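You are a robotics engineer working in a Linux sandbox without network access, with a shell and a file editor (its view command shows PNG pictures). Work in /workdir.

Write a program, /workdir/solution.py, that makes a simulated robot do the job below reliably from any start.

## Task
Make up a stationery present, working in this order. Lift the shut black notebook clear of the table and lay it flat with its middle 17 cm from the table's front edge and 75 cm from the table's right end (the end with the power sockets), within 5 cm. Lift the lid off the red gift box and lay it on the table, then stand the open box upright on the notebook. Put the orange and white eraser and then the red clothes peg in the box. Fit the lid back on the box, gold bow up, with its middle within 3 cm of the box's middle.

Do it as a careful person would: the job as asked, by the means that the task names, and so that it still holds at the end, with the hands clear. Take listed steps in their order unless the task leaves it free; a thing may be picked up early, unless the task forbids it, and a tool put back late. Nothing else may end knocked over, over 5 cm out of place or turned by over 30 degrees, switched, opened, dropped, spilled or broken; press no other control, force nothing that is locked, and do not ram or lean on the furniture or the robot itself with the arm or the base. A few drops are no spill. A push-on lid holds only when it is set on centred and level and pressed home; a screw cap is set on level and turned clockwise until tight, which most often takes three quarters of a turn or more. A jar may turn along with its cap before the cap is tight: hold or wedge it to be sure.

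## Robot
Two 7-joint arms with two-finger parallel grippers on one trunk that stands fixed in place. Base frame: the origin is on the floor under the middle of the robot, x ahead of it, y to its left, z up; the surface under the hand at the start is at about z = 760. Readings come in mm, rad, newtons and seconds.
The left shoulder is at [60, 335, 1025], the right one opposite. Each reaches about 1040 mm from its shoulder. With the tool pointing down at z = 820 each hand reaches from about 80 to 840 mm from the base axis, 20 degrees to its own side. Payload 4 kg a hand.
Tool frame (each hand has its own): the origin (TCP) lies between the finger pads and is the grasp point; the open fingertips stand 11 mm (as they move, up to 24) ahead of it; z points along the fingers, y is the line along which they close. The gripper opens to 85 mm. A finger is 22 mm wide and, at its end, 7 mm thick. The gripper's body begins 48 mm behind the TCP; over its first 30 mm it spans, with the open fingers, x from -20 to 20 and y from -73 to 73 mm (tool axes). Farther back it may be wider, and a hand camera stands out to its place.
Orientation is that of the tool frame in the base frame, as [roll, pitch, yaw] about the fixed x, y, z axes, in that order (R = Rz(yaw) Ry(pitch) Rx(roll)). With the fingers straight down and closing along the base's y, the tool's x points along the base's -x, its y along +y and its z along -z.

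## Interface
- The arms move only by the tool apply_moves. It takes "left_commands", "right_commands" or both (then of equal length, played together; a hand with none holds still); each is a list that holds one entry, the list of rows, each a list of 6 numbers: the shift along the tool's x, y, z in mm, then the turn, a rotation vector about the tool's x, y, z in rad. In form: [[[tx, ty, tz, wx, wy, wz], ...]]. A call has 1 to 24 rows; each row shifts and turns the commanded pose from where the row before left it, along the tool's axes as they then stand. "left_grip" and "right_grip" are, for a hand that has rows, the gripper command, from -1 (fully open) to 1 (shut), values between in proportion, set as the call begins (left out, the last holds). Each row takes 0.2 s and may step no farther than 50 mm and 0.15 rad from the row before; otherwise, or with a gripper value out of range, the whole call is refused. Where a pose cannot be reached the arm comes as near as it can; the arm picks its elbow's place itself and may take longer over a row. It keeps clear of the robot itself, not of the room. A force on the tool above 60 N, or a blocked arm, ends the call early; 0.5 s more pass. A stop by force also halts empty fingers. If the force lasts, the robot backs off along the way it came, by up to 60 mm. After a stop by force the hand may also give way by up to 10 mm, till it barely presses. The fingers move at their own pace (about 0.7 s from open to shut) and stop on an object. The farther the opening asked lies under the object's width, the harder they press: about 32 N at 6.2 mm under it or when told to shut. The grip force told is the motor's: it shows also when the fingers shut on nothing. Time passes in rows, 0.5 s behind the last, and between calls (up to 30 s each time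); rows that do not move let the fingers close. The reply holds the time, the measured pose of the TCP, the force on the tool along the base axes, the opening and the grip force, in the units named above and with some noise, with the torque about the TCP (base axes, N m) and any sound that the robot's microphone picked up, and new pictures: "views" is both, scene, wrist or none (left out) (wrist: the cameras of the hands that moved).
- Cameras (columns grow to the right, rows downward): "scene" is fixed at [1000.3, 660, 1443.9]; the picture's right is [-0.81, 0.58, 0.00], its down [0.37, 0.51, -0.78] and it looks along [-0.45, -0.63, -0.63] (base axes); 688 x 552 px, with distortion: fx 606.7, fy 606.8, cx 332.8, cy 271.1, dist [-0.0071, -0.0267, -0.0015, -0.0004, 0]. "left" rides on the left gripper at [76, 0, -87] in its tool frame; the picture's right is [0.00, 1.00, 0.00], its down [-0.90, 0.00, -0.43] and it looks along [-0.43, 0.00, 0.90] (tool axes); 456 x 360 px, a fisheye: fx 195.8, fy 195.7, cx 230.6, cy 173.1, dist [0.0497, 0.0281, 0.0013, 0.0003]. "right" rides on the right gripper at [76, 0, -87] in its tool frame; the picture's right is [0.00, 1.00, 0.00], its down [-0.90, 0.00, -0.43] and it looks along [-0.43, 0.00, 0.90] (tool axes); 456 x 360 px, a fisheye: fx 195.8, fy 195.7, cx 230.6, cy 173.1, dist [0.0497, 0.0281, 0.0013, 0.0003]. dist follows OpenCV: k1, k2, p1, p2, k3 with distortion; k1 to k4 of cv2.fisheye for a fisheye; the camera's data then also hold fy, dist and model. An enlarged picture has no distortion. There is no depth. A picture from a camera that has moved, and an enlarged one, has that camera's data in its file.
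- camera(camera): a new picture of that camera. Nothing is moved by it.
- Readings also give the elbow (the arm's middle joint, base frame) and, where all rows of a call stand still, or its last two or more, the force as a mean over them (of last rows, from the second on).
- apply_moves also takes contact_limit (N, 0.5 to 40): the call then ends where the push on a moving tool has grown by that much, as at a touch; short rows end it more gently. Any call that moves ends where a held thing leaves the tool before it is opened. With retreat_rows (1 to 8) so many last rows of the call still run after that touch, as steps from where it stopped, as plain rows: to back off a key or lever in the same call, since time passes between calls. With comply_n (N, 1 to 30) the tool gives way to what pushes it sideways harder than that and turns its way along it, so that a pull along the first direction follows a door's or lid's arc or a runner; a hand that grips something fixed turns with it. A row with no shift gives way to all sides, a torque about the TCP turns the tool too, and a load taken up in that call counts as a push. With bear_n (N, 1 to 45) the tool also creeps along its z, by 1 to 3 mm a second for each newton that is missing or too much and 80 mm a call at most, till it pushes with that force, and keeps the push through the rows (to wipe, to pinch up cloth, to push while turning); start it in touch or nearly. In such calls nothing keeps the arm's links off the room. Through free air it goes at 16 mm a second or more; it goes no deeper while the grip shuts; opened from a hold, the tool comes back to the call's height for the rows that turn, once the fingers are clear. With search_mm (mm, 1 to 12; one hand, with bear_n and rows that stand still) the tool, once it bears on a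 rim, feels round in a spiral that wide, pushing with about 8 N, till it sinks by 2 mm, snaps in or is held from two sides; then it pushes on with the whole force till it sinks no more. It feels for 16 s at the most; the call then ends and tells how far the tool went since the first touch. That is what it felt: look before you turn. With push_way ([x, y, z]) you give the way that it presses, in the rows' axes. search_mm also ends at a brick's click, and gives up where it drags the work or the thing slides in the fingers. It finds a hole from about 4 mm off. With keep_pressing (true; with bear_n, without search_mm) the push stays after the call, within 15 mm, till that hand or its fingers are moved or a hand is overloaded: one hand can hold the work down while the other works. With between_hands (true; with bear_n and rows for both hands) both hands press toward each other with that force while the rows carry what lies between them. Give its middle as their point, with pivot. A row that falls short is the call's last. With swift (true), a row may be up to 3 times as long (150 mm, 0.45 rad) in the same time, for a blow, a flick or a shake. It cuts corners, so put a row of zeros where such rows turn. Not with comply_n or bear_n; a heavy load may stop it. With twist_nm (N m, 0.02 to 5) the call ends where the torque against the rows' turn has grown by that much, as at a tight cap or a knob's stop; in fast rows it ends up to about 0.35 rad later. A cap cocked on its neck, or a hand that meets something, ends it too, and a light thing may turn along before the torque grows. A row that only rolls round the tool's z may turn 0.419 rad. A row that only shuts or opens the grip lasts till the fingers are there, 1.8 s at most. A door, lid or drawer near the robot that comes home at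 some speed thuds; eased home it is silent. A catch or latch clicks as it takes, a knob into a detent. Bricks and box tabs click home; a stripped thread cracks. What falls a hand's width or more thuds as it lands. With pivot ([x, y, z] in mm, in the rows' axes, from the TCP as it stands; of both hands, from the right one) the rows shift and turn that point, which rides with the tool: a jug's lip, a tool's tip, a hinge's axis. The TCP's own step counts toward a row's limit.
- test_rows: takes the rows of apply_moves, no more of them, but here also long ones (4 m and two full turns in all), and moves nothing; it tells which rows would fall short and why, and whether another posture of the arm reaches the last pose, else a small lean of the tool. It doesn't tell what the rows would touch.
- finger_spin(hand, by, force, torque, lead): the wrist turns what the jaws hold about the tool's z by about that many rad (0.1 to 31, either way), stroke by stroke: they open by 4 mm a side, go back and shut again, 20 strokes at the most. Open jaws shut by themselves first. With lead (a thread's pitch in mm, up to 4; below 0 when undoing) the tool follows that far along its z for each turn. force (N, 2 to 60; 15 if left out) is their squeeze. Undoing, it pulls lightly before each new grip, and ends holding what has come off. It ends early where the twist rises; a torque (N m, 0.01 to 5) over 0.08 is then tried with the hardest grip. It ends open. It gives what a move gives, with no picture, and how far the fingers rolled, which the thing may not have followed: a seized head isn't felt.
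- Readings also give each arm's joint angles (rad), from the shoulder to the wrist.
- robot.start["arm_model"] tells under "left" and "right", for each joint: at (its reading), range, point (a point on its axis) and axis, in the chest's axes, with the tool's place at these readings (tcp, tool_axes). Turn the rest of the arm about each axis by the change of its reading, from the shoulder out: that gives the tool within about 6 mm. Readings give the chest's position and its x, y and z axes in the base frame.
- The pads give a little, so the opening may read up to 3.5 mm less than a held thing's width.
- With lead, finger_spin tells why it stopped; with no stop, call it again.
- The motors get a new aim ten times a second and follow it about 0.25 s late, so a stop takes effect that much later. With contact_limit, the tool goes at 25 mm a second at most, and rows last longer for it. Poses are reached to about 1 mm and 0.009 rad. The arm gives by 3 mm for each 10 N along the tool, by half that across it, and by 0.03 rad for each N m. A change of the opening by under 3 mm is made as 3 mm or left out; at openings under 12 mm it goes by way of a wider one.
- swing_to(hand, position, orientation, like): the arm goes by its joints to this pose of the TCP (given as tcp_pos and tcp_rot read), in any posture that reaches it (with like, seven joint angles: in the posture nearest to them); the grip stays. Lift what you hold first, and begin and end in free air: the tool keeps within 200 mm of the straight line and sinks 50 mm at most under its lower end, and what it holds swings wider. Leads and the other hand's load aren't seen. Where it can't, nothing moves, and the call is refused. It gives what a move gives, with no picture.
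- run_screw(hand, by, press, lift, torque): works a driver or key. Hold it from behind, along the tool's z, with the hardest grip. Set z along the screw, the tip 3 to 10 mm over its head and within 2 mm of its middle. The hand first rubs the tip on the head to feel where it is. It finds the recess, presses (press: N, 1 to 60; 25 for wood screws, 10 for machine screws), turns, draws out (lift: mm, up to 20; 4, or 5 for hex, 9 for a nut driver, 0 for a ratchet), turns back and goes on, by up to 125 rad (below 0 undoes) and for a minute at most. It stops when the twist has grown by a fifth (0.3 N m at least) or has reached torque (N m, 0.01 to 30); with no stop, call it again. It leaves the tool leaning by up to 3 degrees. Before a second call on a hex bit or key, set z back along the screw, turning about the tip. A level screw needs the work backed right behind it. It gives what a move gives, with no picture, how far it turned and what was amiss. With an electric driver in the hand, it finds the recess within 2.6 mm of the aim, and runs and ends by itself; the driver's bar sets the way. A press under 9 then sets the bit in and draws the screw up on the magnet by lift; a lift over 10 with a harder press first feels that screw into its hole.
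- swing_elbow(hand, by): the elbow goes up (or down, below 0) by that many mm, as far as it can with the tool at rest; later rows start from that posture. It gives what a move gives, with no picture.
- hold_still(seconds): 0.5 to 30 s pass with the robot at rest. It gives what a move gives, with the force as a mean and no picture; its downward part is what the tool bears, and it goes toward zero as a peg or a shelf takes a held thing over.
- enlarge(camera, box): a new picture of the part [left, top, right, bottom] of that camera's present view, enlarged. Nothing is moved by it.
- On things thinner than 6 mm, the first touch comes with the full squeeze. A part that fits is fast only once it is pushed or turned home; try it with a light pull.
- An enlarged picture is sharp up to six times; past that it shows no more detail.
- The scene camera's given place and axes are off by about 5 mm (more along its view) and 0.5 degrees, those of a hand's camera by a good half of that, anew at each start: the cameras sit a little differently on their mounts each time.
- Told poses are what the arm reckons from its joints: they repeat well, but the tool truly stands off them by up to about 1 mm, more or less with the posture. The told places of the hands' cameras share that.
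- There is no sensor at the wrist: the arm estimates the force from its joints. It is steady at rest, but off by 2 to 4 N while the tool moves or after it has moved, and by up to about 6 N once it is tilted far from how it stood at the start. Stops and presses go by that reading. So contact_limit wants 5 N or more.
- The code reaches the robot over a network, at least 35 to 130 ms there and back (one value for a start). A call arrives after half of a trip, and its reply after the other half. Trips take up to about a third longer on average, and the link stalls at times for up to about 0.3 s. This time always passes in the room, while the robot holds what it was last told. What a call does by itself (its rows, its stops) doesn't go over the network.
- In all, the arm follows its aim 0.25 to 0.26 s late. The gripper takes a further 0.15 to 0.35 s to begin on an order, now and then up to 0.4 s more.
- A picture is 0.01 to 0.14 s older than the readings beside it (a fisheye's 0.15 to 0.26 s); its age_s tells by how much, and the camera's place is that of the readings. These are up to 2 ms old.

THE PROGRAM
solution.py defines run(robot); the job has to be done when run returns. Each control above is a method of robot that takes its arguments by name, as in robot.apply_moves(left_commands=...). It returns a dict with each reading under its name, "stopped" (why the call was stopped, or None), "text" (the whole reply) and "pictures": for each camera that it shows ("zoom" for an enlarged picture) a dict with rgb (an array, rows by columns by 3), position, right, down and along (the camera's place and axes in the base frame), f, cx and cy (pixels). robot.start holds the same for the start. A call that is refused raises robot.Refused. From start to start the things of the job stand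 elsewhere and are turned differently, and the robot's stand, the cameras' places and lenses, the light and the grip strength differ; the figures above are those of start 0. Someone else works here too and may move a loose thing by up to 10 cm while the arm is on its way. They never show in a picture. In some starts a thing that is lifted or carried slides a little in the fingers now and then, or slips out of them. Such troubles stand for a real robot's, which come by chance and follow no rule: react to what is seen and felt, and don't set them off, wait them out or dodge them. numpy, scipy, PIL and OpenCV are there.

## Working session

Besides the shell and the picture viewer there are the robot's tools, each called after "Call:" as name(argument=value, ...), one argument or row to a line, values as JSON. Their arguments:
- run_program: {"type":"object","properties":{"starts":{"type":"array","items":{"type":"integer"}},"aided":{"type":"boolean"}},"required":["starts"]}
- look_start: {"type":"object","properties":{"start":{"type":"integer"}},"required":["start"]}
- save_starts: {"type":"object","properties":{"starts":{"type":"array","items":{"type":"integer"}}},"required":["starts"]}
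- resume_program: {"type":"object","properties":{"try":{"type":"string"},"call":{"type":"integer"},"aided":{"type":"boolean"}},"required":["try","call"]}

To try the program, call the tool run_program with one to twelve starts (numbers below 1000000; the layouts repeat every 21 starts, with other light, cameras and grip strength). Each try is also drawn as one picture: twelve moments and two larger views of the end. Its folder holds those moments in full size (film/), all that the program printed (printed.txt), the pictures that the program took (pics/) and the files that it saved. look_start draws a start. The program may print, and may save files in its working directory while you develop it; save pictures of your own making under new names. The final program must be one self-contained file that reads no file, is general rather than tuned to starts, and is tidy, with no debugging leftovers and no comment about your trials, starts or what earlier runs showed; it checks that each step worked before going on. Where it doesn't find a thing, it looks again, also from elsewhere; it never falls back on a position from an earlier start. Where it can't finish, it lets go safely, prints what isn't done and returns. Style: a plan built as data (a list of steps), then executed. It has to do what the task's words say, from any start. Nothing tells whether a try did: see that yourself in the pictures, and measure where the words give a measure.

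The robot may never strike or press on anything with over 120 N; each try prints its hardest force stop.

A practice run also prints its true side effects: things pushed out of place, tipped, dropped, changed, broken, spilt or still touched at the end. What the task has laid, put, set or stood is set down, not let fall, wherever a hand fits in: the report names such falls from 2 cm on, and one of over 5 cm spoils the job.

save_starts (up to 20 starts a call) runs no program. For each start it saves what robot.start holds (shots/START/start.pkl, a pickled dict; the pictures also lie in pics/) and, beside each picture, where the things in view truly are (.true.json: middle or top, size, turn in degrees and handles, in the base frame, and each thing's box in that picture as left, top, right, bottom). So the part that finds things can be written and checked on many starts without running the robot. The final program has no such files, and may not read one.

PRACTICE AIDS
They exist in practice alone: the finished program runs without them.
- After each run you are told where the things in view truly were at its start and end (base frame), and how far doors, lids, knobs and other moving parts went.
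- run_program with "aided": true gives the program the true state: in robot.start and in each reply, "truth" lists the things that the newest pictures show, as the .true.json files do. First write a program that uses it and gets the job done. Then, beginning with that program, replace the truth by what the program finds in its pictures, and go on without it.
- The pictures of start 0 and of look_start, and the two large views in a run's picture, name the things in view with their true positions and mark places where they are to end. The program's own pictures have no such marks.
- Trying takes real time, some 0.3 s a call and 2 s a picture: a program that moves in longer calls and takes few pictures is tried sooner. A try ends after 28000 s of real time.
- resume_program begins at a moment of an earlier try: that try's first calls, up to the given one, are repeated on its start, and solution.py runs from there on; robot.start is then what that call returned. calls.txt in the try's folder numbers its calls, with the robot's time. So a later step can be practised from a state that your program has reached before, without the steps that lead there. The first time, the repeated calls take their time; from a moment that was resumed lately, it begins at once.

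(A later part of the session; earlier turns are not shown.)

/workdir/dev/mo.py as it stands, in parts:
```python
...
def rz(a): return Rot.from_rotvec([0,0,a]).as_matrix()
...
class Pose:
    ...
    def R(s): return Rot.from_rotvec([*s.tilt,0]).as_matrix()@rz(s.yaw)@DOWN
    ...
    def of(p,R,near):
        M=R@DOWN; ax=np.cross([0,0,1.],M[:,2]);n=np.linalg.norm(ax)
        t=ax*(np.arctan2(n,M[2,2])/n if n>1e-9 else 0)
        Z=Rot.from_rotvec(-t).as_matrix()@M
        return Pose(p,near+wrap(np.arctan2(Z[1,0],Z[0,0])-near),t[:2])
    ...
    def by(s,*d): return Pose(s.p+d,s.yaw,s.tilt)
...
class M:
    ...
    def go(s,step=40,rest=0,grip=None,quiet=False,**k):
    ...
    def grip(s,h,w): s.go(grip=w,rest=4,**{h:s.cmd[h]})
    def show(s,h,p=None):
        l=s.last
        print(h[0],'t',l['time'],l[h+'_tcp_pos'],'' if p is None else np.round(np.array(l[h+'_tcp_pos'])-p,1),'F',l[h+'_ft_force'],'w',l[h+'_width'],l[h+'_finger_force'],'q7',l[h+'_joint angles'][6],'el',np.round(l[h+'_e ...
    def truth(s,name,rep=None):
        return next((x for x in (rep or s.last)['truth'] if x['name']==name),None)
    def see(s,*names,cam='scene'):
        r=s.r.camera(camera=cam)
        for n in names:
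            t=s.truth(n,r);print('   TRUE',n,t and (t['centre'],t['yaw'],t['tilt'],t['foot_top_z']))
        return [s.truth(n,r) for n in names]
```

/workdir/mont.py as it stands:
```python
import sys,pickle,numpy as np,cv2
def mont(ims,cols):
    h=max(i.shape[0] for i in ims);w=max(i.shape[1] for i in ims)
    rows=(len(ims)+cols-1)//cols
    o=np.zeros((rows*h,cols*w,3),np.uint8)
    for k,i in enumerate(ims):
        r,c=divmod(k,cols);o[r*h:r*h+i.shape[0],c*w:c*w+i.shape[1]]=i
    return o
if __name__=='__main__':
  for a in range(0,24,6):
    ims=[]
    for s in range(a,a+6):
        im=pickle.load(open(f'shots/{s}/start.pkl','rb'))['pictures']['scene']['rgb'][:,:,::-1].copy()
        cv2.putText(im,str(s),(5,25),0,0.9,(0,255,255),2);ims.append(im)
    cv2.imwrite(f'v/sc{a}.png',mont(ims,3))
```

```bash
cd /workdir; python3 - <<'E'
import pickle,numpy as np,cv2
from mont import mont
ims=[]
for s in range(12,40):
    im=pickle.load(open(f'shots/{s}/start.pkl','rb'))['pictures']['scene']['rgb'][:,:,::-1].copy()
    im=cv2.resize(im,None,fx=.4,fy=.4,interpolation=cv2.INTER_AREA)
    cv2.putText(im,str(s),(5,20),0,0.7,(0,255,255),2);ims.append(im)
cv2.imwrite('v/a.png',mont(ims,7))
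# lamp: closest point of the two rays through the shade's middle
def ray(s,u,v,tc):
    p=pickle.load(open(f'shots/{s}/start.pkl','rb'))['pictures']['scene']
    d=p['along']+(u-p['cx'])/p['f']*p['right']+(v-p['cy'])/p['f']*p['down']
    return p['position']-[*tc,0],d/np.linalg.norm(d),p['f']
a=ray(5,690,235,(795,-50));b=ray(6,600,100,(795,0))
t=np.linalg.lstsq(np.c_[a[1],-b[1]],b[0]-a[0],rcond=None)[0]
print(t,a[0]+t[0]*a[1],b[0]+t[1]*b[1])
E
```

```text
[451.90871839 567.83584916] [  35.24321211 -335.96074374 1353.48306638] [  30.41921509 -337.57855259 1349.7100496 ]
```

View /workdir/v/a.png

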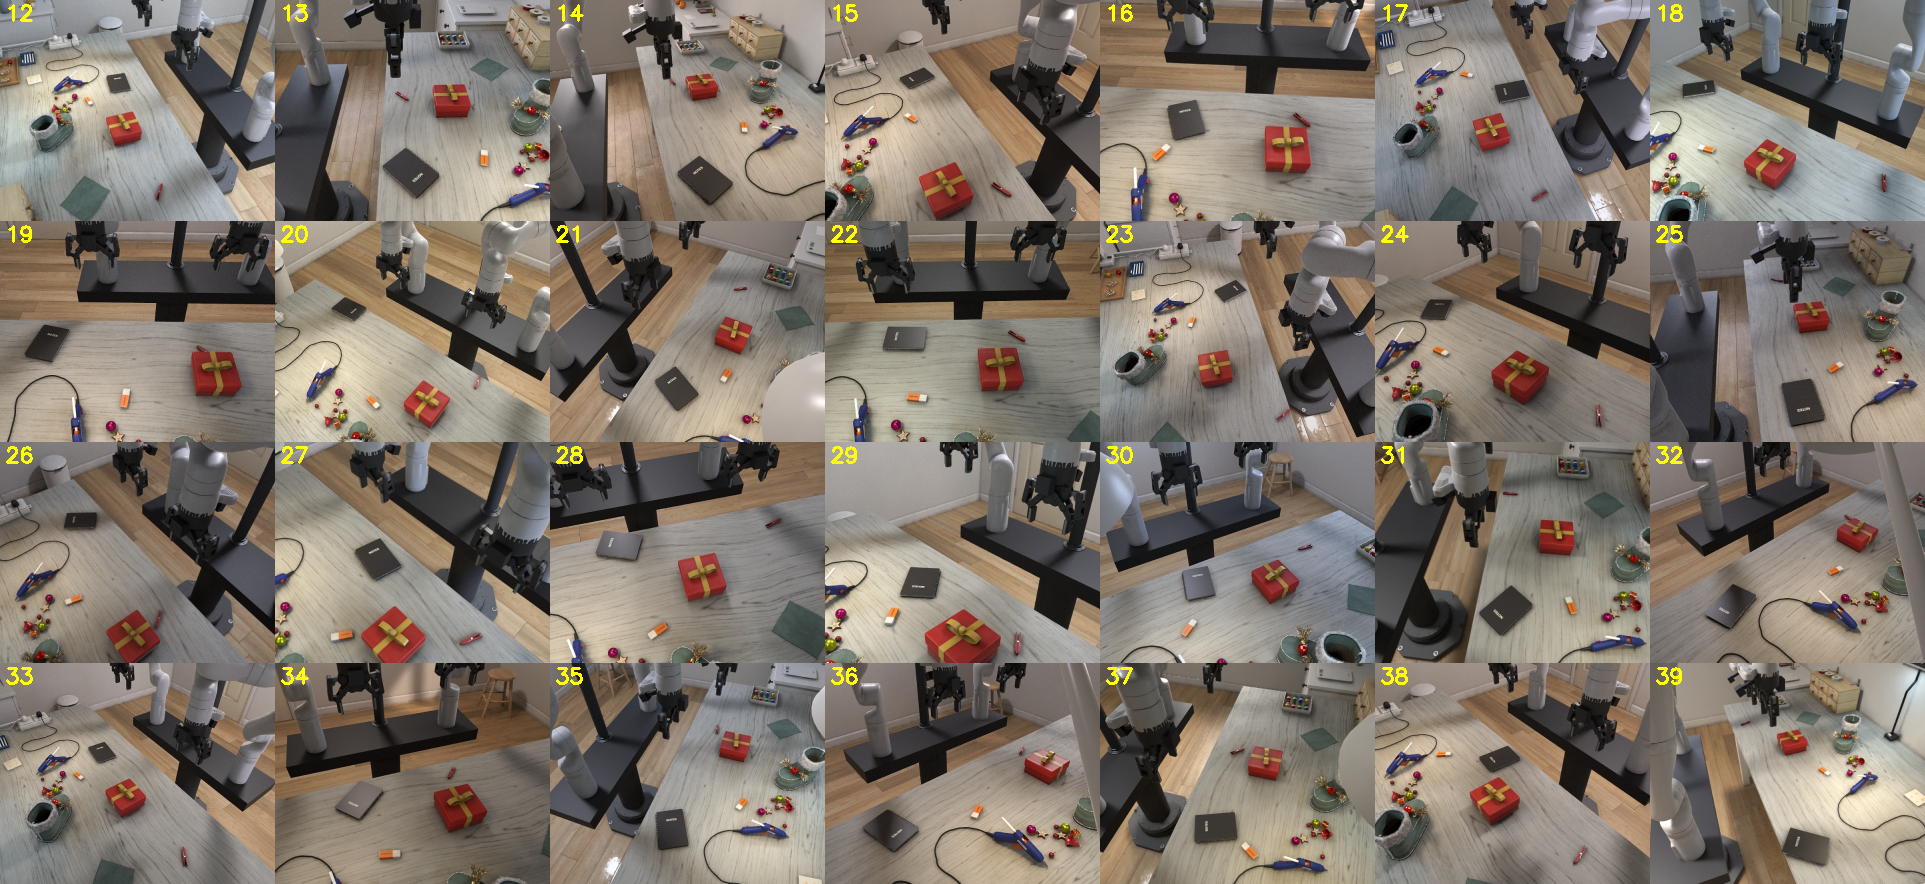

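```bash
cd /workdir; cat > dev/e7.py <<'E'
def run(robot):
    m=M(robot);H=np.pi/2
    k=np.array(m.truth('gift box',robot.start)['centre'])
    B=H+np.radians(6)
    m.go(left=Pose([k[0],k[1],900],B),grip=45)
    m.go(left=Pose([k[0],k[1],851],B),step=10,contact_limit=8,rest=2)
    m.grip('left',0);m.see('box lid','gift box',cam='left')
    G=m.cmd['left']; Rg=G.R; pg=G.p-np.array([k[0],k[1],796.])   # tool in lid frame
    m.go(left=G.by(0,0,45),step=8,quiet=True)
    for err in ((0,0,0),(3,3,0),(-3,-3,0),(3,-3,0),(-3,3,0),(0,0,2),(0,0,-2),(2,2,-3),(-2,-2,3),(5,5,0),(-5,-5,0)):
        print('ERR',err)
        lid,box=m.see('box lid','gift box',cam='left')
        c=np.array([box['centre'][0]+err[0],box['centre'][1]+err[1],822.]);a=np.radians(box['yaw']+90+err[2])
        s=np.array([-1,1,0.])
        def at(ax,ay,z,slope):
            T=Rot.from_rotvec(np.cross([0,0,1],s)*slope).as_matrix()
            o=np.array([s[0]*(60.5+ax),s[1]*(60.5+ay),z])-T@(s*62.3)
            return Pose.of(c+rz(a)@(o+T@pg),rz(a)@T@Rg,B)
        S=.125
        m.go(left=at(5,5,10,S),step=10,quiet=True)
        st=m.go(left=at(5,5,-11,S),step=4,quiet=True,contact_limit=6)
        if not st:
            m.go(left=at(-4,5,-11,S),step=2,quiet=True)
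            m.go(left=at(-4,-4,-11,S),step=2,quiet=True)
            m.go(left=at(-2.2,-2.2,-11,S),step=2,quiet=True)
            m.go(left=at(-2.2,-2.2,-11,0),step=2,quiet=True,contact_limit=6)
            m.go(left=at(-2.2,-2.2,-28,0),step=4,contact_limit=6)
        m.see('box lid','gift box',cam='left')
        m.go(left=m.cmd['left'].by(0,0,45),step=8,quiet=True)
E
cat dev/mo.py dev/e7.py > solution.py
```

```text
(no output)
```

Call:
run_program(
  starts=[1],
  aided=true,
)

```text
start 1: the program ran to its end; ended at 133 s after 105 calls; force stops 0; side effects: gift box lid is still touched; picture: runs/009_start1/film.png
truly, at the start (base frame, mm): notebook middle [465.0, -275.0, 766.0], turned 178.0 degrees; front strip top [490.0, -100.0, 760.0], turned -90.0 degrees; box lid middle [630.0, 50.0, 822.0], turned -90.0 degrees; craft table middle [795.0, -100.0, 380.0], turned -90.0 degrees; gift box middle [630.0, 50.0, 791.0], turned -90.0 degrees; eraser middle [709.0, -213.0, 766.0], turned 81.0 degrees; clothes peg middle [466.0, 144.0, 764.0], turned 47.0 degrees; red clothes peg leg middle [464.0, 151.0, 764.0], turned to -0.0 degrees (shut 0.0, open 15.0)
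truly, at the end (base frame, mm): notebook middle [465.0, -275.0, 766.0], turned 178.0 degrees; front strip top [490.0, -100.0, 760.0], turned -90.0 degrees; box lid middle [668.0, 23.0, 905.0], turned -94.0 degrees; craft table middle [795.0, -100.0, 380.0], turned -90.0 degrees; gift box middle [680.0, 20.0, 791.0], turned -93.0 degrees; eraser middle [709.0, -213.0, 766.0], turned 81.0 degrees; clothes peg middle [466.0, 144.0, 764.0], turned 47.0 degrees; gold fir sprig middle [863.0, -31.0, 834.0], turned -138.0 degrees; mirror bauble middle [894.0, -57.0, 834.0], turned 140.0 degrees; red clothes peg leg middle [464.0, 151.0, 764.0], turned to -0.0 degrees (shut 0.0, open 15.0); velvet boot ornament middle [926.0, -31.0, 826.0], turned -138.0 degrees; gold fir sprig middle [929.0, -77.0, 836.0], turned -138.0 degrees; frosted craft berry middle [838.0, -189.0, 768.0], turned -104.0 degrees; glitter bauble middle [859.0, -178.0, 775.0], turned 173.0 degrees; drum ornament middle [895.0, -172.0, 773.0], turned -25.0 degrees; wooden star middle [865.0, -204.0, 765.0], turned -158.0 degrees
truly, parts that move: red clothes peg leg turns from 0 (shut) to 15 (open) degrees: -0 at the start, -0 to -0 on the way, -0 at the end
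760.0, 822.0])
ERR (0, 0, 2)
   TRUE box lid ([656.0, 33.0, 868.0], -92.0, 1, [841.0, 895.0])
   TRUE gift box ([656.0, 33.0, 791.0], -92.0, 0, [760.0, 822.0])
l t 82.5 [659.9, 29.2, 850.4] [-0.1  0.2  1.4] F [-1.1, 0.0, 0.9] w 17.9 43.4 q7 0.862 el [ 410.  208. 1225.]
   TRUE box lid ([660.0, 29.0, 822.0], -90.0, 1, [796.0, 849.0])
   TRUE gift box ([661.0, 29.0, 791.0], -90.0, 0, [760.0, 822.0])
ERR (0, 0, -2)
   TRUE box lid ([661.0, 29.0, 868.0], -90.0, 1, [841.0, 894.0])
   TRUE gift box ([661.0, 29.0, 791.0], -90.0, 0, [760.0, 822.0])
l t 95.2 [665.4, 25.2, 851.2] [0.5 0.3 2.2] F [-0.7, -0.6, 1.1] w 17.9 42.9 q7 0.909 el [ 412.  202. 1216.]
   TRUE box lid ([666.0, 25.0, 823.0], -92.0, 1, [796.0, 851.0])
   TRUE gift box ([665.0, 25.0, 791.0], -91.0, 0, [760.0, 822.0])
ERR (2, 2, -3)
   TRUE box lid ([665.0, 24.0, 869.0], -92.0, 1, [841.0, 897.0])
   TRUE gift box ([665.0, 25.0, 791.0], -91.0, 0, [760.0, 822.0])
l t 107.9 [671.4, 23.3, 851.5] [0.7 0.6 2.5] F [-0.3, -1.1, 1.0] w 17.9 42.7 q7 0.951 el [ 415.  199. 1209.]
   TRUE box lid ([672.0, 23.0, 824.0], -93.0, 2, [796.0, 852.0])
   TRUE gift box ([671.0, 22.0, 791.0], -93.0, 0, [760.0, 822.0])
ERR (-2, -2, 3)
   TRUE box lid ([671.0, 23.0, 869.0], -93.0, 2, [840.0, 898.0])
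   TRUE gift box ([671.0, 22.0, 791.0], -93.0, 0, [760.0, 822.0])
STOP stopped in row 6 (left hand): the force on the tool changed by as much as was asked; the c
   TRUE box lid ([663.0, 27.0, 861.0], -90.0, 9, [820.0, 901.0])
   TRUE gift box ([671.0, 22.0, 791.0], -93.0, 0, [760.0, 822.0])
ERR (5, 5, 0)
   TRUE box lid ([662.0, 28.0, 906.0], -90.0, 9, [866.0, 947.0])
   TRUE gift box ([671.0, 22.0, 791.0], -93.0, 0, [760.0, 822.0])
STOP stopped in row 9 (left hand): the force on the tool changed by as much as was asked; the c
STOP stopped in row 3 (left hand): the force on the tool changed by as much as was asked; the c
l t 125.3 [675.6, 26.4, 875.3] [-4.2  3.6 26.3] F [-1.8, -1.9, 2.5] w 17.9 42.9 q7 0.942 el [ 411.  208. 1222.]
   TRUE box lid ([677.0, 26.0, 848.0], -93.0, 1, [820.0, 876.0])
   TRUE gift box ([680.0, 20.0, 791.0], -94.0, 0, [760.0, 822.0])
ERR (-5, -5, 0)
   TRUE box lid ([676.0, 26.0, 892.0], -93.0, 1, [866.0, 919.0])
   TRUE gift box ([680.0, 20.0, 791.0], -94.0, 0, [760.0, 822.0])
STOP stopped in row 6 (left hand): the force on the tool changed by as much as was asked; the c
   TRUE box lid ([668.0, 24.0, 858.0], -94.0, 8, [819.0, 897.0])
   TRUE gift box ([680.0, 20.0, 791.0], -93.0, 0, [760.0, 822.0])
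```

```bash
cd /workdir; D=$(ls -d runs/* | tail -1); head -50 $D/printed.txt | cut -c1-100
```

```text
l t 3.0 [629.9, 49.9, 899.2] [-0.1 -0.1 -0.8] F [-0.6, -0.9, 1.0] w 45.2 0.0 q7 0.826 el [ 388.  237
l t 5.8 [630.4, 50.0, 850.7] [ 0.4  0.  -0.3] F [-0.9, -1.5, 0.5] w 45.2 0.1 q7 0.812 el [ 398.  237
l t 8.0 [630.4, 49.9, 851.0] [ 0.4 -0.1  0. ] F [-0.9, -1.5, 0.9] w 17.9 42.8 q7 0.812 el [ 398.  23
   TRUE box lid ([631.0, 50.0, 822.0], -90.0, 0, [796.0, 848.0])
   TRUE gift box ([630.0, 50.0, 791.0], -90.0, 0, [760.0, 822.0])
ERR (0, 0, 0)
   TRUE box lid ([630.0, 50.0, 866.0], -90.0, 0, [840.0, 893.0])
   TRUE gift box ([630.0, 50.0, 791.0], -90.0, 0, [760.0, 822.0])
STOP stopped in row 7 (left hand): the force on the tool changed by as much as was asked; the c
STOP stopped in row 3 (left hand): the force on the tool changed by as much as was asked; the c
l t 19.8 [629.3, 50.3, 875.9] [-4.7  4.3 26.9] F [-2.5, 0.1, 1.4] w 17.9 42.6 q7 0.808 el [ 384.  24
   TRUE box lid ([631.0, 49.0, 848.0], -90.0, 3, [817.0, 879.0])
   TRUE gift box ([637.0, 45.0, 791.0], -90.0, 0, [760.0, 822.0])
ERR (3, 3, 0)
   TRUE box lid ([631.0, 50.0, 892.0], -90.0, 3, [862.0, 923.0])
   TRUE gift box ([637.0, 45.0, 791.0], -90.0, 0, [760.0, 822.0])
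STOP stopped in row 7 (left hand): the force on the tool changed by as much as was asked; the c
STOP stopped in row 2 (left hand): the force on the tool changed by as much as was asked; the c
l t 31.5 [639.5, 49.5, 875.2] [-4.5  5.5 26.2] F [-1.0, -1.3, 1.9] w 17.9 42.4 q7 0.831 el [ 388.  2
   TRUE box lid ([641.0, 48.0, 847.0], -90.0, 3, [817.0, 877.0])
   TRUE gift box ([645.0, 46.0, 791.0], -92.0, 0, [760.0, 822.0])
ERR (-3, -3, 0)
   TRUE box lid ([641.0, 48.0, 892.0], -91.0, 2, [863.0, 921.0])
   TRUE gift box ([645.0, 46.0, 791.0], -92.0, 0, [760.0, 822.0])
STOP stopped in row 9 (left hand): the force on the tool changed by as much as was asked; the c
STOP stopped in row 2 (left hand): the force on the tool changed by as much as was asked; the c
l t 43.7 [643.0, 41.2, 874.9] [-2.9  2.3 25.9] F [-1.5, -0.2, 1.8] w 17.9 42.5 q7 0.871 el [ 394.  2
   TRUE box lid ([644.0, 41.0, 847.0], -92.0, 1, [820.0, 874.0])
   TRUE gift box ([647.0, 39.0, 791.0], -92.0, 0, [760.0, 822.0])
ERR (3, -3, 0)
   TRUE box lid ([644.0, 41.0, 891.0], -92.0, 1, [864.0, 918.0])
   TRUE gift box ([647.0, 40.0, 791.0], -92.0, 0, [760.0, 822.0])
STOP stopped in row 9 (left hand): the force on the tool changed by as much as was asked; the c
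l t 56.4 [653.7, 33.0, 850.9] [-0.2  0.1  1.9] F [-3.2, 0.1, 2.5] w 17.9 42.4 q7 0.888 el [ 409.  21
   TRUE box lid ([654.0, 33.0, 823.0], -92.0, 1, [796.0, 850.0])
   TRUE gift box ([654.0, 34.0, 791.0], -92.0, 0, [760.0, 822.0])
ERR (-3, 3, 0)
   TRUE box lid ([654.0, 33.0, 867.0], -92.0, 1, [840.0, 895.0])
   TRUE gift box ([654.0, 34.0, 791.0], -92.0, 0, [760.0, 822.0])
STOP stopped in row 9 (left hand): the force on the tool changed by as much as was asked; the c
l t 69.8 [655.7, 33.3, 850.4] [0.8 0.4 1.4] F [-1.4, -0.2, 2.2] w 17.9 43.5 q7 0.888 el [ 408.  215.
   TRUE box lid ([656.0, 33.0, 822.0], -91.0, 0, [796.0, 849.0])
   TRUE gift box ([656.0, 33.0, 791.0], -92.0, 0, [760.0, 822.0])
ERR (0, 0, 2)
   TRUE box lid ([656.0, 33.0, 868.0], -92.0, 1, [841.0, 895.0])
   TRUE gift box ([656.0, 33.0, 791.0], -92.0, 0, [760.0, 822.0])
l t 82.5 [659.9, 29.2, 850.4] [-0.1  0.2  1.4] F [-1.1, 0.0, 0.9] w 17.9 43.4 q7 0.862 el [ 410.  20
   TRUE box lid ([660.0, 29.0, 822.0], -90.0, 1, [796.0, 849.0])
   TRUE gift box ([661.0, 29.0, 791.0], -90.0, 0, [760.0, 822.0])
ERR (0, 0, -2)
```

```bash
cd /workdir; python3 - <<'E'
s=open('dev/e7.py').read()
a=s.index("            m.go(left=at(-4,5");b=s.index("        m.see('box lid','gift box',cam='left')\n        m.go(left=m.cmd")
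s=s[:a]+"""            m.go(left=at(-2,5,-11,S),step=2,quiet=True)
            m.go(left=at(-2,-2,-11,S),step=2,quiet=True)
            m.go(left=at(-3,-3,-11,S),step=1,quiet=True)
            m.go(left=at(-4.5,-4.5,-11,0),step=1.5,quiet=True,contact_limit=6)
            m.go(left=at(-3.5,-3.5,-28,0),step=4,contact_limit=6,quiet=True)
"""+s[b:]
s=s.replace("(2,2,-3),(-2,-2,3),(5,5,0),(-5,-5,0)","(0,0,0),(2,2,-1),(-2,-2,1),(-2,2,-1),(2,-2,1)").replace("lid,box=m.see('box lid','gift box',cam='left')","box=m.truth('gift box',robot.camera(camera='left'))")
s=s.replace("s=np.array([-1,1,0.])","s=np.array([-1,1,0.]) if c[0]<650 else np.array([1,-1,0.])")
open('dev/e7.py','w').write(s)
E
cat dev/mo.py dev/e7.py > solution.py
```

```text
(no output)
```

Call:
run_program(
  starts=[1],
  aided=true,
)

```text
start 1: the program ran to its end; ended at 171 s after 125 calls; force stops 0; side effects: gift box lid is still touched; picture: runs/010_start1/film.png
truly, at the start (base frame, mm): notebook middle [465.0, -275.0, 766.0], turned 178.0 degrees; front strip top [490.0, -100.0, 760.0], turned -90.0 degrees; box lid middle [630.0, 50.0, 822.0], turned -90.0 degrees; craft table middle [795.0, -100.0, 380.0], turned -90.0 degrees; gift box middle [630.0, 50.0, 791.0], turned -90.0 degrees; eraser middle [709.0, -213.0, 766.0], turned 81.0 degrees; clothes peg middle [466.0, 144.0, 764.0], turned 47.0 degrees; red clothes peg leg middle [464.0, 151.0, 764.0], turned to -0.0 degrees (shut 0.0, open 15.0)
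truly, at the end (base frame, mm): notebook middle [465.0, -275.0, 766.0], turned 178.0 degrees; front strip top [490.0, -100.0, 760.0], turned -90.0 degrees; box lid middle [643.0, 25.0, 864.0], turned -90.0 degrees; craft table middle [795.0, -100.0, 380.0], turned -90.0 degrees; gift box middle [644.0, 24.0, 791.0], turned -90.0 degrees; eraser middle [709.0, -213.0, 766.0], turned 81.0 degrees; clothes peg middle [466.0, 144.0, 764.0], turned 47.0 degrees; gold fir sprig middle [863.0, -31.0, 834.0], turned -138.0 degrees; red clothes peg leg middle [464.0, 151.0, 764.0], turned to -0.0 degrees (shut 0.0, open 15.0); mirror bauble middle [894.0, -57.0, 834.0], turned 140.0 degrees; velvet boot ornament middle [926.0, -31.0, 826.0], turned -138.0 degrees; gold fir sprig middle [929.0, -77.0, 836.0], turned -138.0 degrees; frosted craft berry middle [838.0, -189.0, 768.0], turned -104.0 degrees; glitter bauble middle [859.0, -178.0, 775.0], turned 173.0 degrees; drum ornament middle [895.0, -172.0, 773.0], turned -25.0 degrees; wooden star middle [865.0, -204.0, 765.0], turned -158.0 degrees
truly, parts that move: red clothes peg leg turns from 0 (shut) to 15 (open) degrees: -0 at the start, -0 to -0 on the way, -0 at the end
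l t 3.0 [630.1, 50.1, 899.2] [ 0.1  0.1 -0.8] F [-0.7, -1.2, 1.4] w 45.2 0.0 q7 0.826 el [ 388.  238. 1272.]
l t 5.9 [629.9, 50.0, 850.6] [-0.1  0.  -0.4] F [-0.5, -1.6, 0.4] w 45.2 0.0 q7 0.812 el [ 397.  237. 1259.]
l t 8.0 [629.9, 50.0, 850.7] [-0.1  0.  -0.3] F [-0.6, -1.6, 0.4] w 17.9 42.8 q7 0.81 el [ 397.  237. 1259.]
   TRUE box lid ([631.0, 50.0, 822.0], -90.0, 0, [796.0, 848.0])
   TRUE gift box ([630.0, 50.0, 791.0], -90.0, 0, [760.0, 822.0])
ERR (0, 0, 0)
   TRUE box lid ([637.0, 45.0, 821.0], -90.0, 0, [795.0, 847.0])
   TRUE gift box ([636.0, 44.0, 791.0], -90.0, 0, [760.0, 822.0])
ERR (3, 3, 0)
   TRUE box lid ([644.0, 43.0, 822.0], -90.0, 0, [796.0, 848.0])
   TRUE gift box ([643.0, 42.0, 791.0], -90.0, 0, [760.0, 822.0])
ERR (-3, -3, 0)
   TRUE box lid ([644.0, 35.0, 822.0], -90.0, 0, [796.0, 848.0])
   TRUE gift box ([644.0, 34.0, 791.0], -90.0, 0, [760.0, 822.0])
ERR (3, -3, 0)
   TRUE box lid ([651.0, 27.0, 822.0], -90.0, 0, [796.0, 849.0])
   TRUE gift box ([650.0, 27.0, 791.0], -90.0, 0, [760.0, 822.0])
ERR (-3, 3, 0)
   TRUE box lid ([651.0, 25.0, 822.0], -90.0, 1, [796.0, 849.0])
   TRUE gift box ([651.0, 25.0, 791.0], -90.0, 0, [760.0, 822.0])
ERR (0, 0, 2)
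   TRUE box lid ([643.0, 32.0, 822.0], -88.0, 0, [796.0, 848.0])
   TRUE gift box ([642.0, 31.0, 791.0], -88.0, 0, [760.0, 822.0])
ERR (0, 0, -2)
   TRUE box lid ([645.0, 28.0, 821.0], -90.0, 0, [795.0, 848.0])
   TRUE gift box ([645.0, 28.0, 791.0], -90.0, 0, [760.0, 822.0])
ERR (0, 0, 0)
   TRUE box lid ([648.0, 25.0, 822.0], -90.0, 0, [796.0, 848.0])
   TRUE gift box ([647.0, 25.0, 791.0], -90.0, 0, [760.0, 822.0])
ERR (2, 2, -1)
   TRUE box lid ([651.0, 24.0, 822.0], -91.0, 0, [796.0, 848.0])
   TRUE gift box ([651.0, 25.0, 791.0], -91.0, 0, [760.0, 822.0])
ERR (-2, -2, 1)
   TRUE box lid ([649.0, 20.0, 822.0], -90.0, 0, [796.0, 848.0])
   TRUE gift box ([650.0, 20.0, 791.0], -90.0, 0, [760.0, 822.0])
ERR (-2, 2, -1)
STOP stopped in row 5 (left hand): the force on the tool changed by as much as was asked; the c
   TRUE box lid ([648.0, 20.0, 823.0], -91.0, 1, [796.0, 850.0])
   TRUE gift box ([648.0, 19.0, 791.0], -91.0, 0, [760.0, 822.0])
ERR (2, -2, 1)
   TRUE box lid ([645.0, 24.0, 822.0], -90.0, 0, [796.0, 848.0])
   TRUE gift box ([644.0, 24.0, 791.0], -90.0, 0, [760.0, 822.0])
```

```bash
cd /workdir; D=$(ls -d runs/* | tail -1); head -24 $D/printed.txt | cut -c1-80
```

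```text
l t 3.0 [630.1, 50.1, 899.2] [ 0.1  0.1 -0.8] F [-0.7, -1.2, 1.4] w 45.2 0.0 q7 
l t 5.9 [629.9, 50.0, 850.6] [-0.1  0.  -0.4] F [-0.5, -1.6, 0.4] w 45.2 0.0 q7 
l t 8.0 [629.9, 50.0, 850.7] [-0.1  0.  -0.3] F [-0.6, -1.6, 0.4] w 17.9 42.8 q7
   TRUE box lid ([631.0, 50.0, 822.0], -90.0, 0, [796.0, 848.0])
   TRUE gift box ([630.0, 50.0, 791.0], -90.0, 0, [760.0, 822.0])
ERR (0, 0, 0)
   TRUE box lid ([637.0, 45.0, 821.0], -90.0, 0, [795.0, 847.0])
   TRUE gift box ([636.0, 44.0, 791.0], -90.0, 0, [760.0, 822.0])
ERR (3, 3, 0)
   TRUE box lid ([644.0, 43.0, 822.0], -90.0, 0, [796.0, 848.0])
   TRUE gift box ([643.0, 42.0, 791.0], -90.0, 0, [760.0, 822.0])
ERR (-3, -3, 0)
   TRUE box lid ([644.0, 35.0, 822.0], -90.0, 0, [796.0, 848.0])
   TRUE gift box ([644.0, 34.0, 791.0], -90.0, 0, [760.0, 822.0])
ERR (3, -3, 0)
   TRUE box lid ([651.0, 27.0, 822.0], -90.0, 0, [796.0, 849.0])
   TRUE gift box ([650.0, 27.0, 791.0], -90.0, 0, [760.0, 822.0])
ERR (-3, 3, 0)
   TRUE box lid ([651.0, 25.0, 822.0], -90.0, 1, [796.0, 849.0])
   TRUE gift box ([651.0, 25.0, 791.0], -90.0, 0, [760.0, 822.0])
ERR (0, 0, 2)
   TRUE box lid ([643.0, 32.0, 822.0], -88.0, 0, [796.0, 848.0])
   TRUE gift box ([642.0, 31.0, 791.0], -88.0, 0, [760.0, 822.0])
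ERR (0, 0, -2)
```

```bash
cd /workdir; cat > dev/e8.py <<'E'
import pickle
def nominal(h,P):
    sg=1 if h=='left' else -1
    w=P.p-309.5*P.R[:,2]-[60,335*sg,1025]
    hd=np.arctan2(w[1],w[0]);d=min(np.linalg.norm(w),734)
    q4=np.pi-np.arccos((421**2+314.4**2-d*d)/(2*421*314.4))
    q2=np.arctan2(np.hypot(*w[:2]),w[2])-np.arccos((421**2+d*d-314.4**2)/(2*421*d))
    return [float(v) for v in(-sg*hd,q2,0,q4,0,np.pi-q2-q4,np.pi-sg*(P.yaw-hd))]
def swing(m,h,P):
    m.last=m.r.swing_to(hand=h,position=[float(v) for v in P.p],orientation=[float(v) for v in Rot.from_matrix(P.R).as_euler('xyz')],like=nominal(h,P))
    m.cmd[h]=P;m.show(h,P.p);print('    ',np.round(np.array(m.last[h+'_joint angles'])-nominal(h,P),2))
def run(robot):
    m=M(robot);H=np.pi/2;D=[]
    def shot(h,tag):
        r=robot.camera(camera=h);D.append(dict(tag=tag,hand=h,pic=r['pictures'][h],truth=r['truth'],last={k:v for k,v in m.last.items() if k.startswith(h)}))
    T={t['name']:t for t in robot.start['truth']}
    swing(m,'left',Pose([500,380,1030],H));swing(m,'right',Pose([500,-700,1030],-H))
    m.go(left=m.cmd['left'],right=m.cmd['right'],quiet=True);shot('left','sL');shot('right','sR2')
    m.go(right=Pose([520,-280,1030],-H),rest=1,quiet=True);shot('right','sR1')
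    c=T['notebook']['centre']
    m.go(right=Pose([c[0],c[1]-60,900],-H),rest=1,quiet=True);shot('right','nb')
    c=T['eraser']['centre']
    m.go(right=Pose([c[0],c[1],860],-H-.5,(0,-.15)),rest=1,grip=45,quiet=True);shot('right','er')
    m.go(right=Pose([450,-450,950],-H),quiet=True)
    c=T['clothes peg']['centre']
    m.go(left=Pose([c[0],c[1],920],H),grip=45,quiet=True)
    if abs(c[1]-T['gift box']['centre'][1])>140: m.go(left=Pose([c[0],c[1],850],H),rest=1,quiet=True)
    shot('left','peg')
    m.go(left=Pose([c[0],c[1],920],H),quiet=True)
    k=T['gift box']['centre']
    for yaw,z in((3*H,900),(2*H,950),(H,900)):
        P=Pose([k[0],k[1],z],yaw);P=P.by(*(-45*P.R[:,0]))
        m.go(left=P,rest=2,quiet=True);shot('left','cal')
    k=m.truth('gift box')['centre'];ya=np.radians(m.truth('gift box')['yaw']+90)
    B=H+np.radians(6)+ya;t=-.21*np.array([np.cos(B-H),np.sin(B-H)])
    def at(z,dx=0,dy=0):
        P=Pose([k[0]+dx,k[1]+dy,z],B,t);return P.by(*(-14*P.R[:,2]))
    m.go(left=at(880),rest=1,quiet=True);shot('left','pre')
    m.go(left=at(838.5),step=10,contact_limit=8,rest=1);m.grip('left',0)
    m.go(left=at(895),step=10,rest=1);shot('left','held')
    P=at(905,0,135);P.tilt=P.tilt+[-.125,-.125]
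    m.go(left=P,step=20,rest=1);shot('left','heldbox')
    m.go(left=at(895,30,200),step=20,quiet=True)
    m.go(left=at(790,30,200),step=10,contact_limit=6);m.grip('left',40)
    m.go(left=at(900,30,200),rest=1,quiet=True);shot('left','lidtable')
    m.go(left=at(890,-30,45),rest=1,quiet=True);shot('left','box')
    pickle.dump(D,open('data.pkl','wb'))
E
cat dev/mo.py dev/e8.py > solution.py
```

```text
(no output)
```

Call:
run_program(
  starts=[7,15,28,34],
  aided=true,
)

```text
start 7: the program ran to its end; ended at 58 s after 38 calls; force stops 0; side effects: none; picture: runs/011_start7/film.png
truly, at the start (base frame, mm): notebook middle [372.0, -101.0, 766.0], turned 157.0 degrees; front strip top [440.0, 0.0, 760.0], turned -90.0 degrees; box lid middle [580.0, 150.0, 822.0], turned -90.0 degrees; craft table middle [745.0, 0.0, 380.0], turned -90.0 degrees; gift box middle [580.0, 150.0, 791.0], turned -90.0 degrees; eraser middle [713.0, -25.0, 766.0], turned -69.0 degrees; clothes peg middle [411.0, 492.0, 764.0], turned 106.0 degrees; hot glue stick middle [747.0, -257.0, 834.0], turned 11.0 degrees; glue gun switch middle [706.0, -251.0, 782.0], turned to 12.0 degrees (shut -12.0, open 12.0); glitter bauble middle [749.0, -163.0, 775.0], turned 41.0 degrees; glue gun middle [758.0, -255.0, 800.0], turned 11.0 degrees; glue gun trigger middle [764.0, -254.0, 788.0], turned to -0.0 degrees (shut 0.0, open 20.0); red clothes peg leg middle [404.0, 494.0, 764.0], turned to -0.0 degrees (shut 0.0, open 15.0); wooden star middle [772.0, -144.0, 765.0], turned -170.0 degrees; frosted craft berry middle [788.0, -89.0, 768.0], turned -104.0 degrees; frosted craft berry middle [809.0, -123.0, 768.0], turned -29.0 degrees
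truly, at the end (base frame, mm): notebook middle [372.0, -101.0, 766.0], turned 157.0 degrees; front strip top [440.0, 0.0, 760.0], turned -90.0 degrees; box lid middle [610.0, 350.0, 786.0], turned -90.0 degrees; craft table middle [745.0, 0.0, 380.0], turned -90.0 degrees; gift box middle [580.0, 150.0, 791.0], turned -90.0 degrees; eraser middle [713.0, -25.0, 766.0], turned -69.0 degrees; clothes peg middle [411.0, 492.0, 764.0], turned 106.0 degrees; gold fir sprig middle [813.0, 69.0, 834.0], turned -138.0 degrees; glue gun cord middle [696.0, -487.0, 766.0]; mirror bauble middle [844.0, 43.0, 834.0], turned 140.0 degrees; red clothes peg leg middle [404.0, 494.0, 764.0], turned to -0.0 degrees (shut 0.0, open 15.0); glue gun switch middle [706.0, -251.0, 782.0], turned to 12.0 degrees (shut -12.0, open 12.0); velvet boot ornament middle [876.0, 69.0, 826.0], turned -138.0 degrees; velvet offcut middle [811.0, 418.0, 761.0], its own corners [[796.0, 317.0, 761.0], [907.0, 416.0, 761.0], [827.0, 514.0, 761.0], [715.0, 416.0, 762.0]], 100% lying open; hot glue stick middle [747.0, -257.0, 834.0], turned 11.0 degrees; gold fir sprig middle [879.0, 23.0, 836.0], turned -138.0 degrees
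truly, parts that move: glue gun switch turns from -12 (shut) to 12 (open) degrees: 12 at the start, 12 to 12 on the way, 12 at the end; glue gun trigger turns from 0 (shut) to 20 (open) degrees: -0 at the start, -0 to -0 on the way, -0 at the end; red clothes peg leg turns from 0 (shut) to 15 (open) degrees: -0 at the start, -0 to -0 on the way, -0 at the end
l t 4.1 [500.0, 379.5, 1030.1] [ 0.  -0.5  0.1] F [0.8, -0.2, 0.9] w 85.2 0.0 q7 1.688 el [ 198.  351. 1422.]
     [-0.01  0.    0.   -0.    0.    0.    0.02]
r t 7.1 [499.8, -700.4, 1030.0] [-0.2 -0.4  0. ] F [0.5, 0.5, -0.2] w 85.2 0.1 q7 2.267 el [ 255. -504. 1354.]
     [-0.02  0.01 -0.01 -0.02  0.01  0.01  0.  ]
l t 40.3 [579.5, 152.7, 851.3] [-0.2 -0.2 -0.9] F [0.5, -0.5, -0.4] w 45.2 0.0 q7 1.318 el [ 335.  299. 1341.]
l t 42.5 [579.6, 152.7, 851.6] [-0.1 -0.2 -0.6] F [0.6, -0.4, -0.2] w 17.9 37.5 q7 1.318 el [ 335.  299. 1342.]
l t 44.5 [579.9, 152.6, 908.5] [ 0.2 -0.3 -0.2] F [-0.5, -1.0, -0.2] w 17.9 37.9 q7 1.292 el [ 311.  302. 1362.]
l t 46.7 [579.4, 287.6, 918.1] [-0.3 -0.3 -0.6] F [-0.6, -1.0, -1.2] w 17.9 37.2 q7 1.726 el [ 274.  396. 1381.]
STOP stopped in row 11 (left hand): the force on the tool changed by as much as was asked; the 
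l t 52.7 [609.4, 352.4, 816.1] [-0.3 -0.5 12.4] F [0.2, 1.2, 0.4] w 17.9 37.5 q7 1.691 el [ 356.  409. 1313.]
l t 54.7 [609.3, 352.4, 815.9] [-0.1  0.  -0.2] F [0.0, 1.0, 0.8] w 40.4 0.1 q7 1.691 el [ 356.  409. 1313.]

start 15: the program ran to its end; ended at 67 s after 37 calls; force stops 0; side effects: none; picture: runs/011_start15/film.png
truly, at the start (base frame, mm): notebook middle [554.0, -542.0, 766.0], turned -77.0 degrees; front strip top [540.0, -50.0, 760.0], turned -90.0 degrees; box lid middle [680.0, 100.0, 822.0], turned -90.0 degrees; craft table middle [845.0, -50.0, 380.0], turned -90.0 degrees; gift box middle [680.0, 100.0, 791.0], turned -90.0 degrees; eraser middle [674.0, -283.0, 766.0], turned -65.0 degrees; clothes peg middle [512.0, 165.0, 764.0], turned 117.0 degrees; red clothes peg leg middle [504.0, 166.0, 764.0], turned to -0.0 degrees (shut 0.0, open 15.0)
truly, at the end (base frame, mm): notebook middle [554.0, -542.0, 766.0], turned -77.0 degrees; front strip top [540.0, -50.0, 760.0], turned -90.0 degrees; box lid middle [710.0, 300.0, 786.0], turned -90.0 degrees; craft table middle [845.0, -50.0, 380.0], turned -90.0 degrees; gift box middle [680.0, 100.0, 791.0], turned -90.0 degrees; eraser middle [674.0, -283.0, 766.0], turned -65.0 degrees; clothes peg middle [512.0, 165.0, 764.0], turned 117.0 degrees; red clothes peg leg middle [504.0, 166.0, 764.0], turned to -0.0 degrees (shut 0.0, open 15.0); gold fir sprig middle [913.0, 19.0, 834.0], turned -138.0 degrees; mirror bauble middle [944.0, -7.0, 834.0], turned 140.0 degrees; velvet boot ornament middle [976.0, 19.0, 826.0], turned -138.0 degrees; velvet offcut middle [911.0, 368.0, 761.0], its own corners [[896.0, 267.0, 761.0], [1007.0, 366.0, 761.0], [927.0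, 464.0, 761.0], [815.0, 366.0, 762.0]], 100% lying open; gold fir sprig middle [979.0, -27.0, 836.0], turned -138.0 degrees; frosted craft berry middle [888.0, -139.0, 768.0], turned -104.0 degrees; glue gun cord middle [796.0, -537.0, 766.0]; glitter bauble middle [909.0, -128.0, 775.0], turned 173.0 degrees
truly, parts that move: red clothes peg leg turns from 0 (shut) to 15 (open) degrees: -0 at the start, -0 to -0 on the way, -0 at the end; glue gun switch turns from -12 (shut) to 12 (open) degrees: 12 at the start, 12 to 12 on the way, 12 at the end; glue gun trigger turns from 0 (shut) to 20 (open) degrees: -0 at the start, -0 to -0 on the way, -0 at the end; glue gun stand turns from 55 (shut) to 0 (open) degrees: -0 at the start, -0 to -0 on the way, -0 at the end
l t 2.9 [500.5, 380.4, 1029.6] [ 0.5  0.4 -0.4] F [0.5, -2.6, -1.0] w 85.2 0.1 q7 1.684 el [ 199.  354. 1421.]
     [-0.03  0.01 -0.02 -0.01  0.    0.    0.01]
r t 17.8 [500.3, -699.4, 1029.8] [ 0.3  0.6 -0.2] F [-1.4, -0.3, -1.6] w 85.2 0.1 q7 2.276 el [ 257. -503. 1354.]
     [-0.01  0.01  0.01 -0.03 -0.    0.02  0.01]
l t 49.4 [679.3, 102.8, 851.4] [-0.4 -0.1 -0.8] F [-1.9, -0.8, -0.4] w 45.2 0.0 q7 1.265 el [ 395.  256. 1269.]
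l t 51.6 [679.4, 102.8, 851.7] [-0.3 -0.1 -0.5] F [-1.6, -0.5, 0.6] w 18.0 34.6 q7 1.265 el [ 394.  256. 1270.]
l t 53.5 [679.2, 102.7, 908.5] [-0.5 -0.2 -0.2] F [-1.1, -1.4, -1.3] w 18.0 34.6 q7 1.237 el [ 382.  259. 1286.]
l t 55.8 [678.7, 238.3, 918.6] [-1.   0.4 -0.1] F [-1.5, -2.7, -0.6] w 18.0 34.4 q7 1.581 el [ 346.  362. 1331.]
STOP stopped in row 11 (left hand): the force on the tool changed by as much as was asked; the 
l t 61.8 [709.4, 303.1, 816.1] [-0.3  0.2 12.4] F [-0.2, -1.3, 0.8] w 18.0 34.9 q7 1.587 el [ 415.  365. 1248.]
l t 64.0 [709.4, 303.1, 816.1] [0. 0. 0.] F [0.3, -1.1, 0.1] w 40.8 0.1 q7 1.587 el [ 415.  365. 1248.]

start 28: the program ran to its end; ended at 60 s after 38 calls; force stops 0; side effects: none; picture: runs/011_start28/film.png
truly, at the start (base frame, mm): notebook middle [372.0, -101.0, 766.0], turned 157.0 degrees; front strip top [440.0, 0.0, 760.0], turned -90.0 degrees; box lid middle [580.0, 150.0, 822.0], turned -90.0 degrees; craft table middle [745.0, 0.0, 380.0], turned -90.0 degrees; gift box middle [580.0, 150.0, 791.0], turned -90.0 degrees; eraser middle [713.0, -25.0, 766.0], turned -69.0 degrees; clothes peg middle [411.0, 492.0, 764.0], turned 106.0 degrees; red clothes peg leg middle [404.0, 494.0, 764.0], turned to -0.0 degrees (shut 0.0, open 15.0); hot glue stick middle [747.0, -257.0, 834.0], turned 11.0 degrees; glue gun switch middle [706.0, -251.0, 782.0], turned to 12.0 degrees (shut -12.0, open 12.0); glitter bauble middle [749.0, -163.0, 775.0], turned 41.0 degrees
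truly, at the end (base frame, mm): notebook middle [372.0, -101.0, 766.0], turned 157.0 degrees; front strip top [440.0, 0.0, 760.0], turned -90.0 degrees; box lid middle [612.0, 350.0, 786.0], turned -90.0 degrees; craft table middle [745.0, 0.0, 380.0], turned -90.0 degrees; gift box middle [582.0, 150.0, 791.0], turned -90.0 degrees; eraser middle [713.0, -25.0, 766.0], turned -69.0 degrees; clothes peg middle [411.0, 492.0, 764.0], turned 106.0 degrees; gold fir sprig middle [813.0, 69.0, 834.0], turned -138.0 degrees; glue gun cord middle [696.0, -487.0, 766.0]; mirror bauble middle [844.0, 43.0, 834.0], turned 140.0 degrees; red clothes peg leg middle [404.0, 494.0, 764.0], turned to -0.0 degrees (shut 0.0, open 15.0); glue gun switch middle [706.0, -251.0, 782.0], turned to 12.0 degrees (shut -12.0, open 12.0); velvet boot ornament middle [876.0, 69.0, 826.0], turned -138.0 degrees; velvet offcut middle [811.0, 418.0, 761.0], its own corners [[796.0, 317.0, 761.0], [907.0, 416.0, 761.0], [827.0, 514.0, 761.0], [715.0, 416.0, 762.0]], 100% lying open; hot glue stick middle [747.0, -257.0, 834.0], turned 11.0 degrees; frosted craft berry middle [788.0, -89.0, 768.0], turned -104.0 degrees
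truly, parts that move: red clothes peg leg turns from 0 (shut) to 15 (open) degrees: -0 at the start, -0 to -0 on the way, -0 at the end; glue gun switch turns from -12 (shut) to 12 (open) degrees: 12 at the start, 12 to 12 on the way, 12 at the end; glue gun trigger turns from 0 (shut) to 20 (open) degrees: -0 at the start, -0 to -0 on the way, -0 at the end
l t 4.7 [499.8, 379.6, 1030.2] [-0.2 -0.4  0.2] F [-0.7, 0.0, 0.4] w 85.1 0.0 q7 1.679 el [ 197.  352. 1422.]
     [-0.02  0.   -0.01 -0.    0.01  0.    0.01]
r t 7.6 [499.7, -700.0, 1030.3] [-0.3  0.   0.3] F [0.8, 1.4, -0.9] w 85.1 0.1 q7 2.274 el [ 255. -502. 1355.]
     [-0.01  0.01 -0.   -0.02  0.    0.01  0.01]
l t 41.7 [579.6, 152.9, 851.0] [-0.1 -0.  -1.2] F [1.0, 0.3, 0.8] w 45.2 0.1 q7 1.309 el [ 335.  301. 1342.]
l t 43.9 [579.6, 152.9, 851.1] [-0.1 -0.  -1.1] F [1.2, 0.1, 0.9] w 18.1 41.9 q7 1.309 el [ 335.  301. 1342.]
l t 45.9 [579.9, 152.8, 907.6] [ 0.2 -0.1 -1.1] F [0.7, 0.0, -0.8] w 18.1 42.1 q7 1.281 el [ 311.  304. 1362.]
l t 48.1 [579.2, 287.4, 917.3] [-0.5 -0.5 -1.4] F [0.7, -1.3, -1.1] w 18.1 41.8 q7 1.726 el [ 274.  398. 1381.]
STOP stopped in row 11 (left hand): the force on the tool changed by as much as was asked; the 
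l t 54.4 [609.8, 352.2, 815.8] [ 0.1 -0.7 12.1] F [0.3, 0.1, 1.6] w 18.1 41.5 q7 1.686 el [ 356.  410. 1313.]
l t 56.3 [609.8, 352.2, 815.7] [ 0.   0.  -0.1] F [0.6, -0.2, 1.4] w 40.5 0.0 q7 1.686 el [ 356.  411. 1313.]

start 34: the program ran to its end; ended at 57 s after 37 calls; force stops 0; side effects: none; picture: runs/011_start34/film.png
truly, at the start (base frame, mm): notebook middle [466.0, -199.0, 766.0], turned -136.0 degrees; front strip top [490.0, -50.0, 760.0], turned -90.0 degrees; box lid middle [630.0, 100.0, 822.0], turned -90.0 degrees; craft table middle [795.0, -50.0, 380.0], turned -90.0 degrees; gift box middle [630.0, 100.0, 791.0], turned -90.0 degrees; eraser middle [705.0, -158.0, 766.0], turned 75.0 degrees; clothes peg middle [439.0, 168.0, 764.0], turned -46.0 degrees; red clothes peg leg middle [446.0, 170.0, 764.0], turned to -0.0 degrees (shut 0.0, open 15.0)
truly, at the end (base frame, mm): notebook middle [466.0, -199.0, 766.0], turned -136.0 degrees; front strip top [490.0, -50.0, 760.0], turned -90.0 degrees; box lid middle [661.0, 299.0, 786.0], turned -90.0 degrees; craft table middle [795.0, -50.0, 380.0], turned -90.0 degrees; gift box middle [630.0, 100.0, 791.0], turned -90.0 degrees; eraser middle [705.0, -158.0, 766.0], turned 75.0 degrees; clothes peg middle [439.0, 168.0, 764.0], turned -46.0 degrees; red clothes peg leg middle [446.0, 170.0, 764.0], turned to -0.0 degrees (shut 0.0, open 15.0); gold fir sprig middle [863.0, 19.0, 834.0], turned -138.0 degrees; mirror bauble middle [894.0, -7.0, 834.0], turned 140.0 degrees; glue gun cord middle [746.0, -537.0, 766.0]; velvet boot ornament middle [926.0, 19.0, 826.0], turned -138.0 degrees; velvet offcut middle [861.0, 368.0, 761.0], its own corners [[846.0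, 267.0, 761.0], [957.0, 366.0, 761.0], [877.0, 464.0, 761.0], [765.0, 366.0, 762.0]], 100% lying open; glue gun switch middle [756.0, -301.0, 782.0], turned to 12.0 degrees (shut -12.0, open 12.0); gold fir sprig middle [929.0, -27.0, 836.0], turned -138.0 degrees; hot glue stick middle [797.0, -307.0, 834.0], turned 11.0 degrees
truly, parts that move: red clothes peg leg turns from 0 (shut) to 15 (open) degrees: -0 at the start, -0 to -0 on the way, -0 at the end; glue gun switch turns from -12 (shut) to 12 (open) degrees: 12 at the start, 12 to 12 on the way, 12 at the end; glue gun trigger turns from 0 (shut) to 20 (open) degrees: -0 at the start, -0 to -0 on the way, -0 at the end
l t 3.3 [500.1, 379.9, 1030.0] [ 0.1 -0.1  0. ] F [-0.6, 0.3, 0.4] w 85.2 0.1 q7 1.677 el [ 197.  355. 1422.]
     [-0.04  0.   -0.03 -0.    0.01  0.    0.  ]
r t 6.6 [501.1, -699.3, 1031.1] [1.1 0.7 1.1] F [-0.2, -1.0, 0.2] w 85.2 0.1 q7 2.271 el [ 255. -502. 1356.]
     [-0.01  0.01 -0.   -0.02  0.    0.    0.01]
l t 38.5 [629.7, 103.0, 851.4] [ 0.   0.1 -0.8] F [-1.5, -0.1, -0.7] w 45.3 0.0 q7 1.211 el [ 369.  271. 1305.]
l t 40.7 [629.7, 103.1, 851.9] [ 0.   0.2 -0.3] F [-0.3, 0.9, -0.7] w 18.0 40.3 q7 1.213 el [ 367.  272. 1306.]
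l t 42.7 [630.0, 103.1, 908.2] [ 0.3  0.2 -0.5] F [1.2, 1.1, -1.8] w 18.0 40.4 q7 1.19 el [ 350.  275. 1325.]
l t 45.0 [629.2, 237.9, 917.7] [-0.5 -0.  -1. ] F [-0.4, -0.5, 0.4] w 18.0 40.7 q7 1.566 el [ 312.  378. 1358.]
STOP stopped in row 11 (left hand): the force on the tool changed by as much as was asked; the 
l t 51.3 [659.7, 302.7, 816.0] [ 0.  -0.2 12.3] F [-0.6, 2.9, 0.2] w 18.0 40.7 q7 1.555 el [ 385.  384. 1286.]
l t 53.5 [658.9, 302.7, 815.8] [-0.8  0.  -0.2] F [-1.1, 0.6, 0.6] w 40.3 0.1 q7 1.557 el [ 386.  385. 1284.]
```

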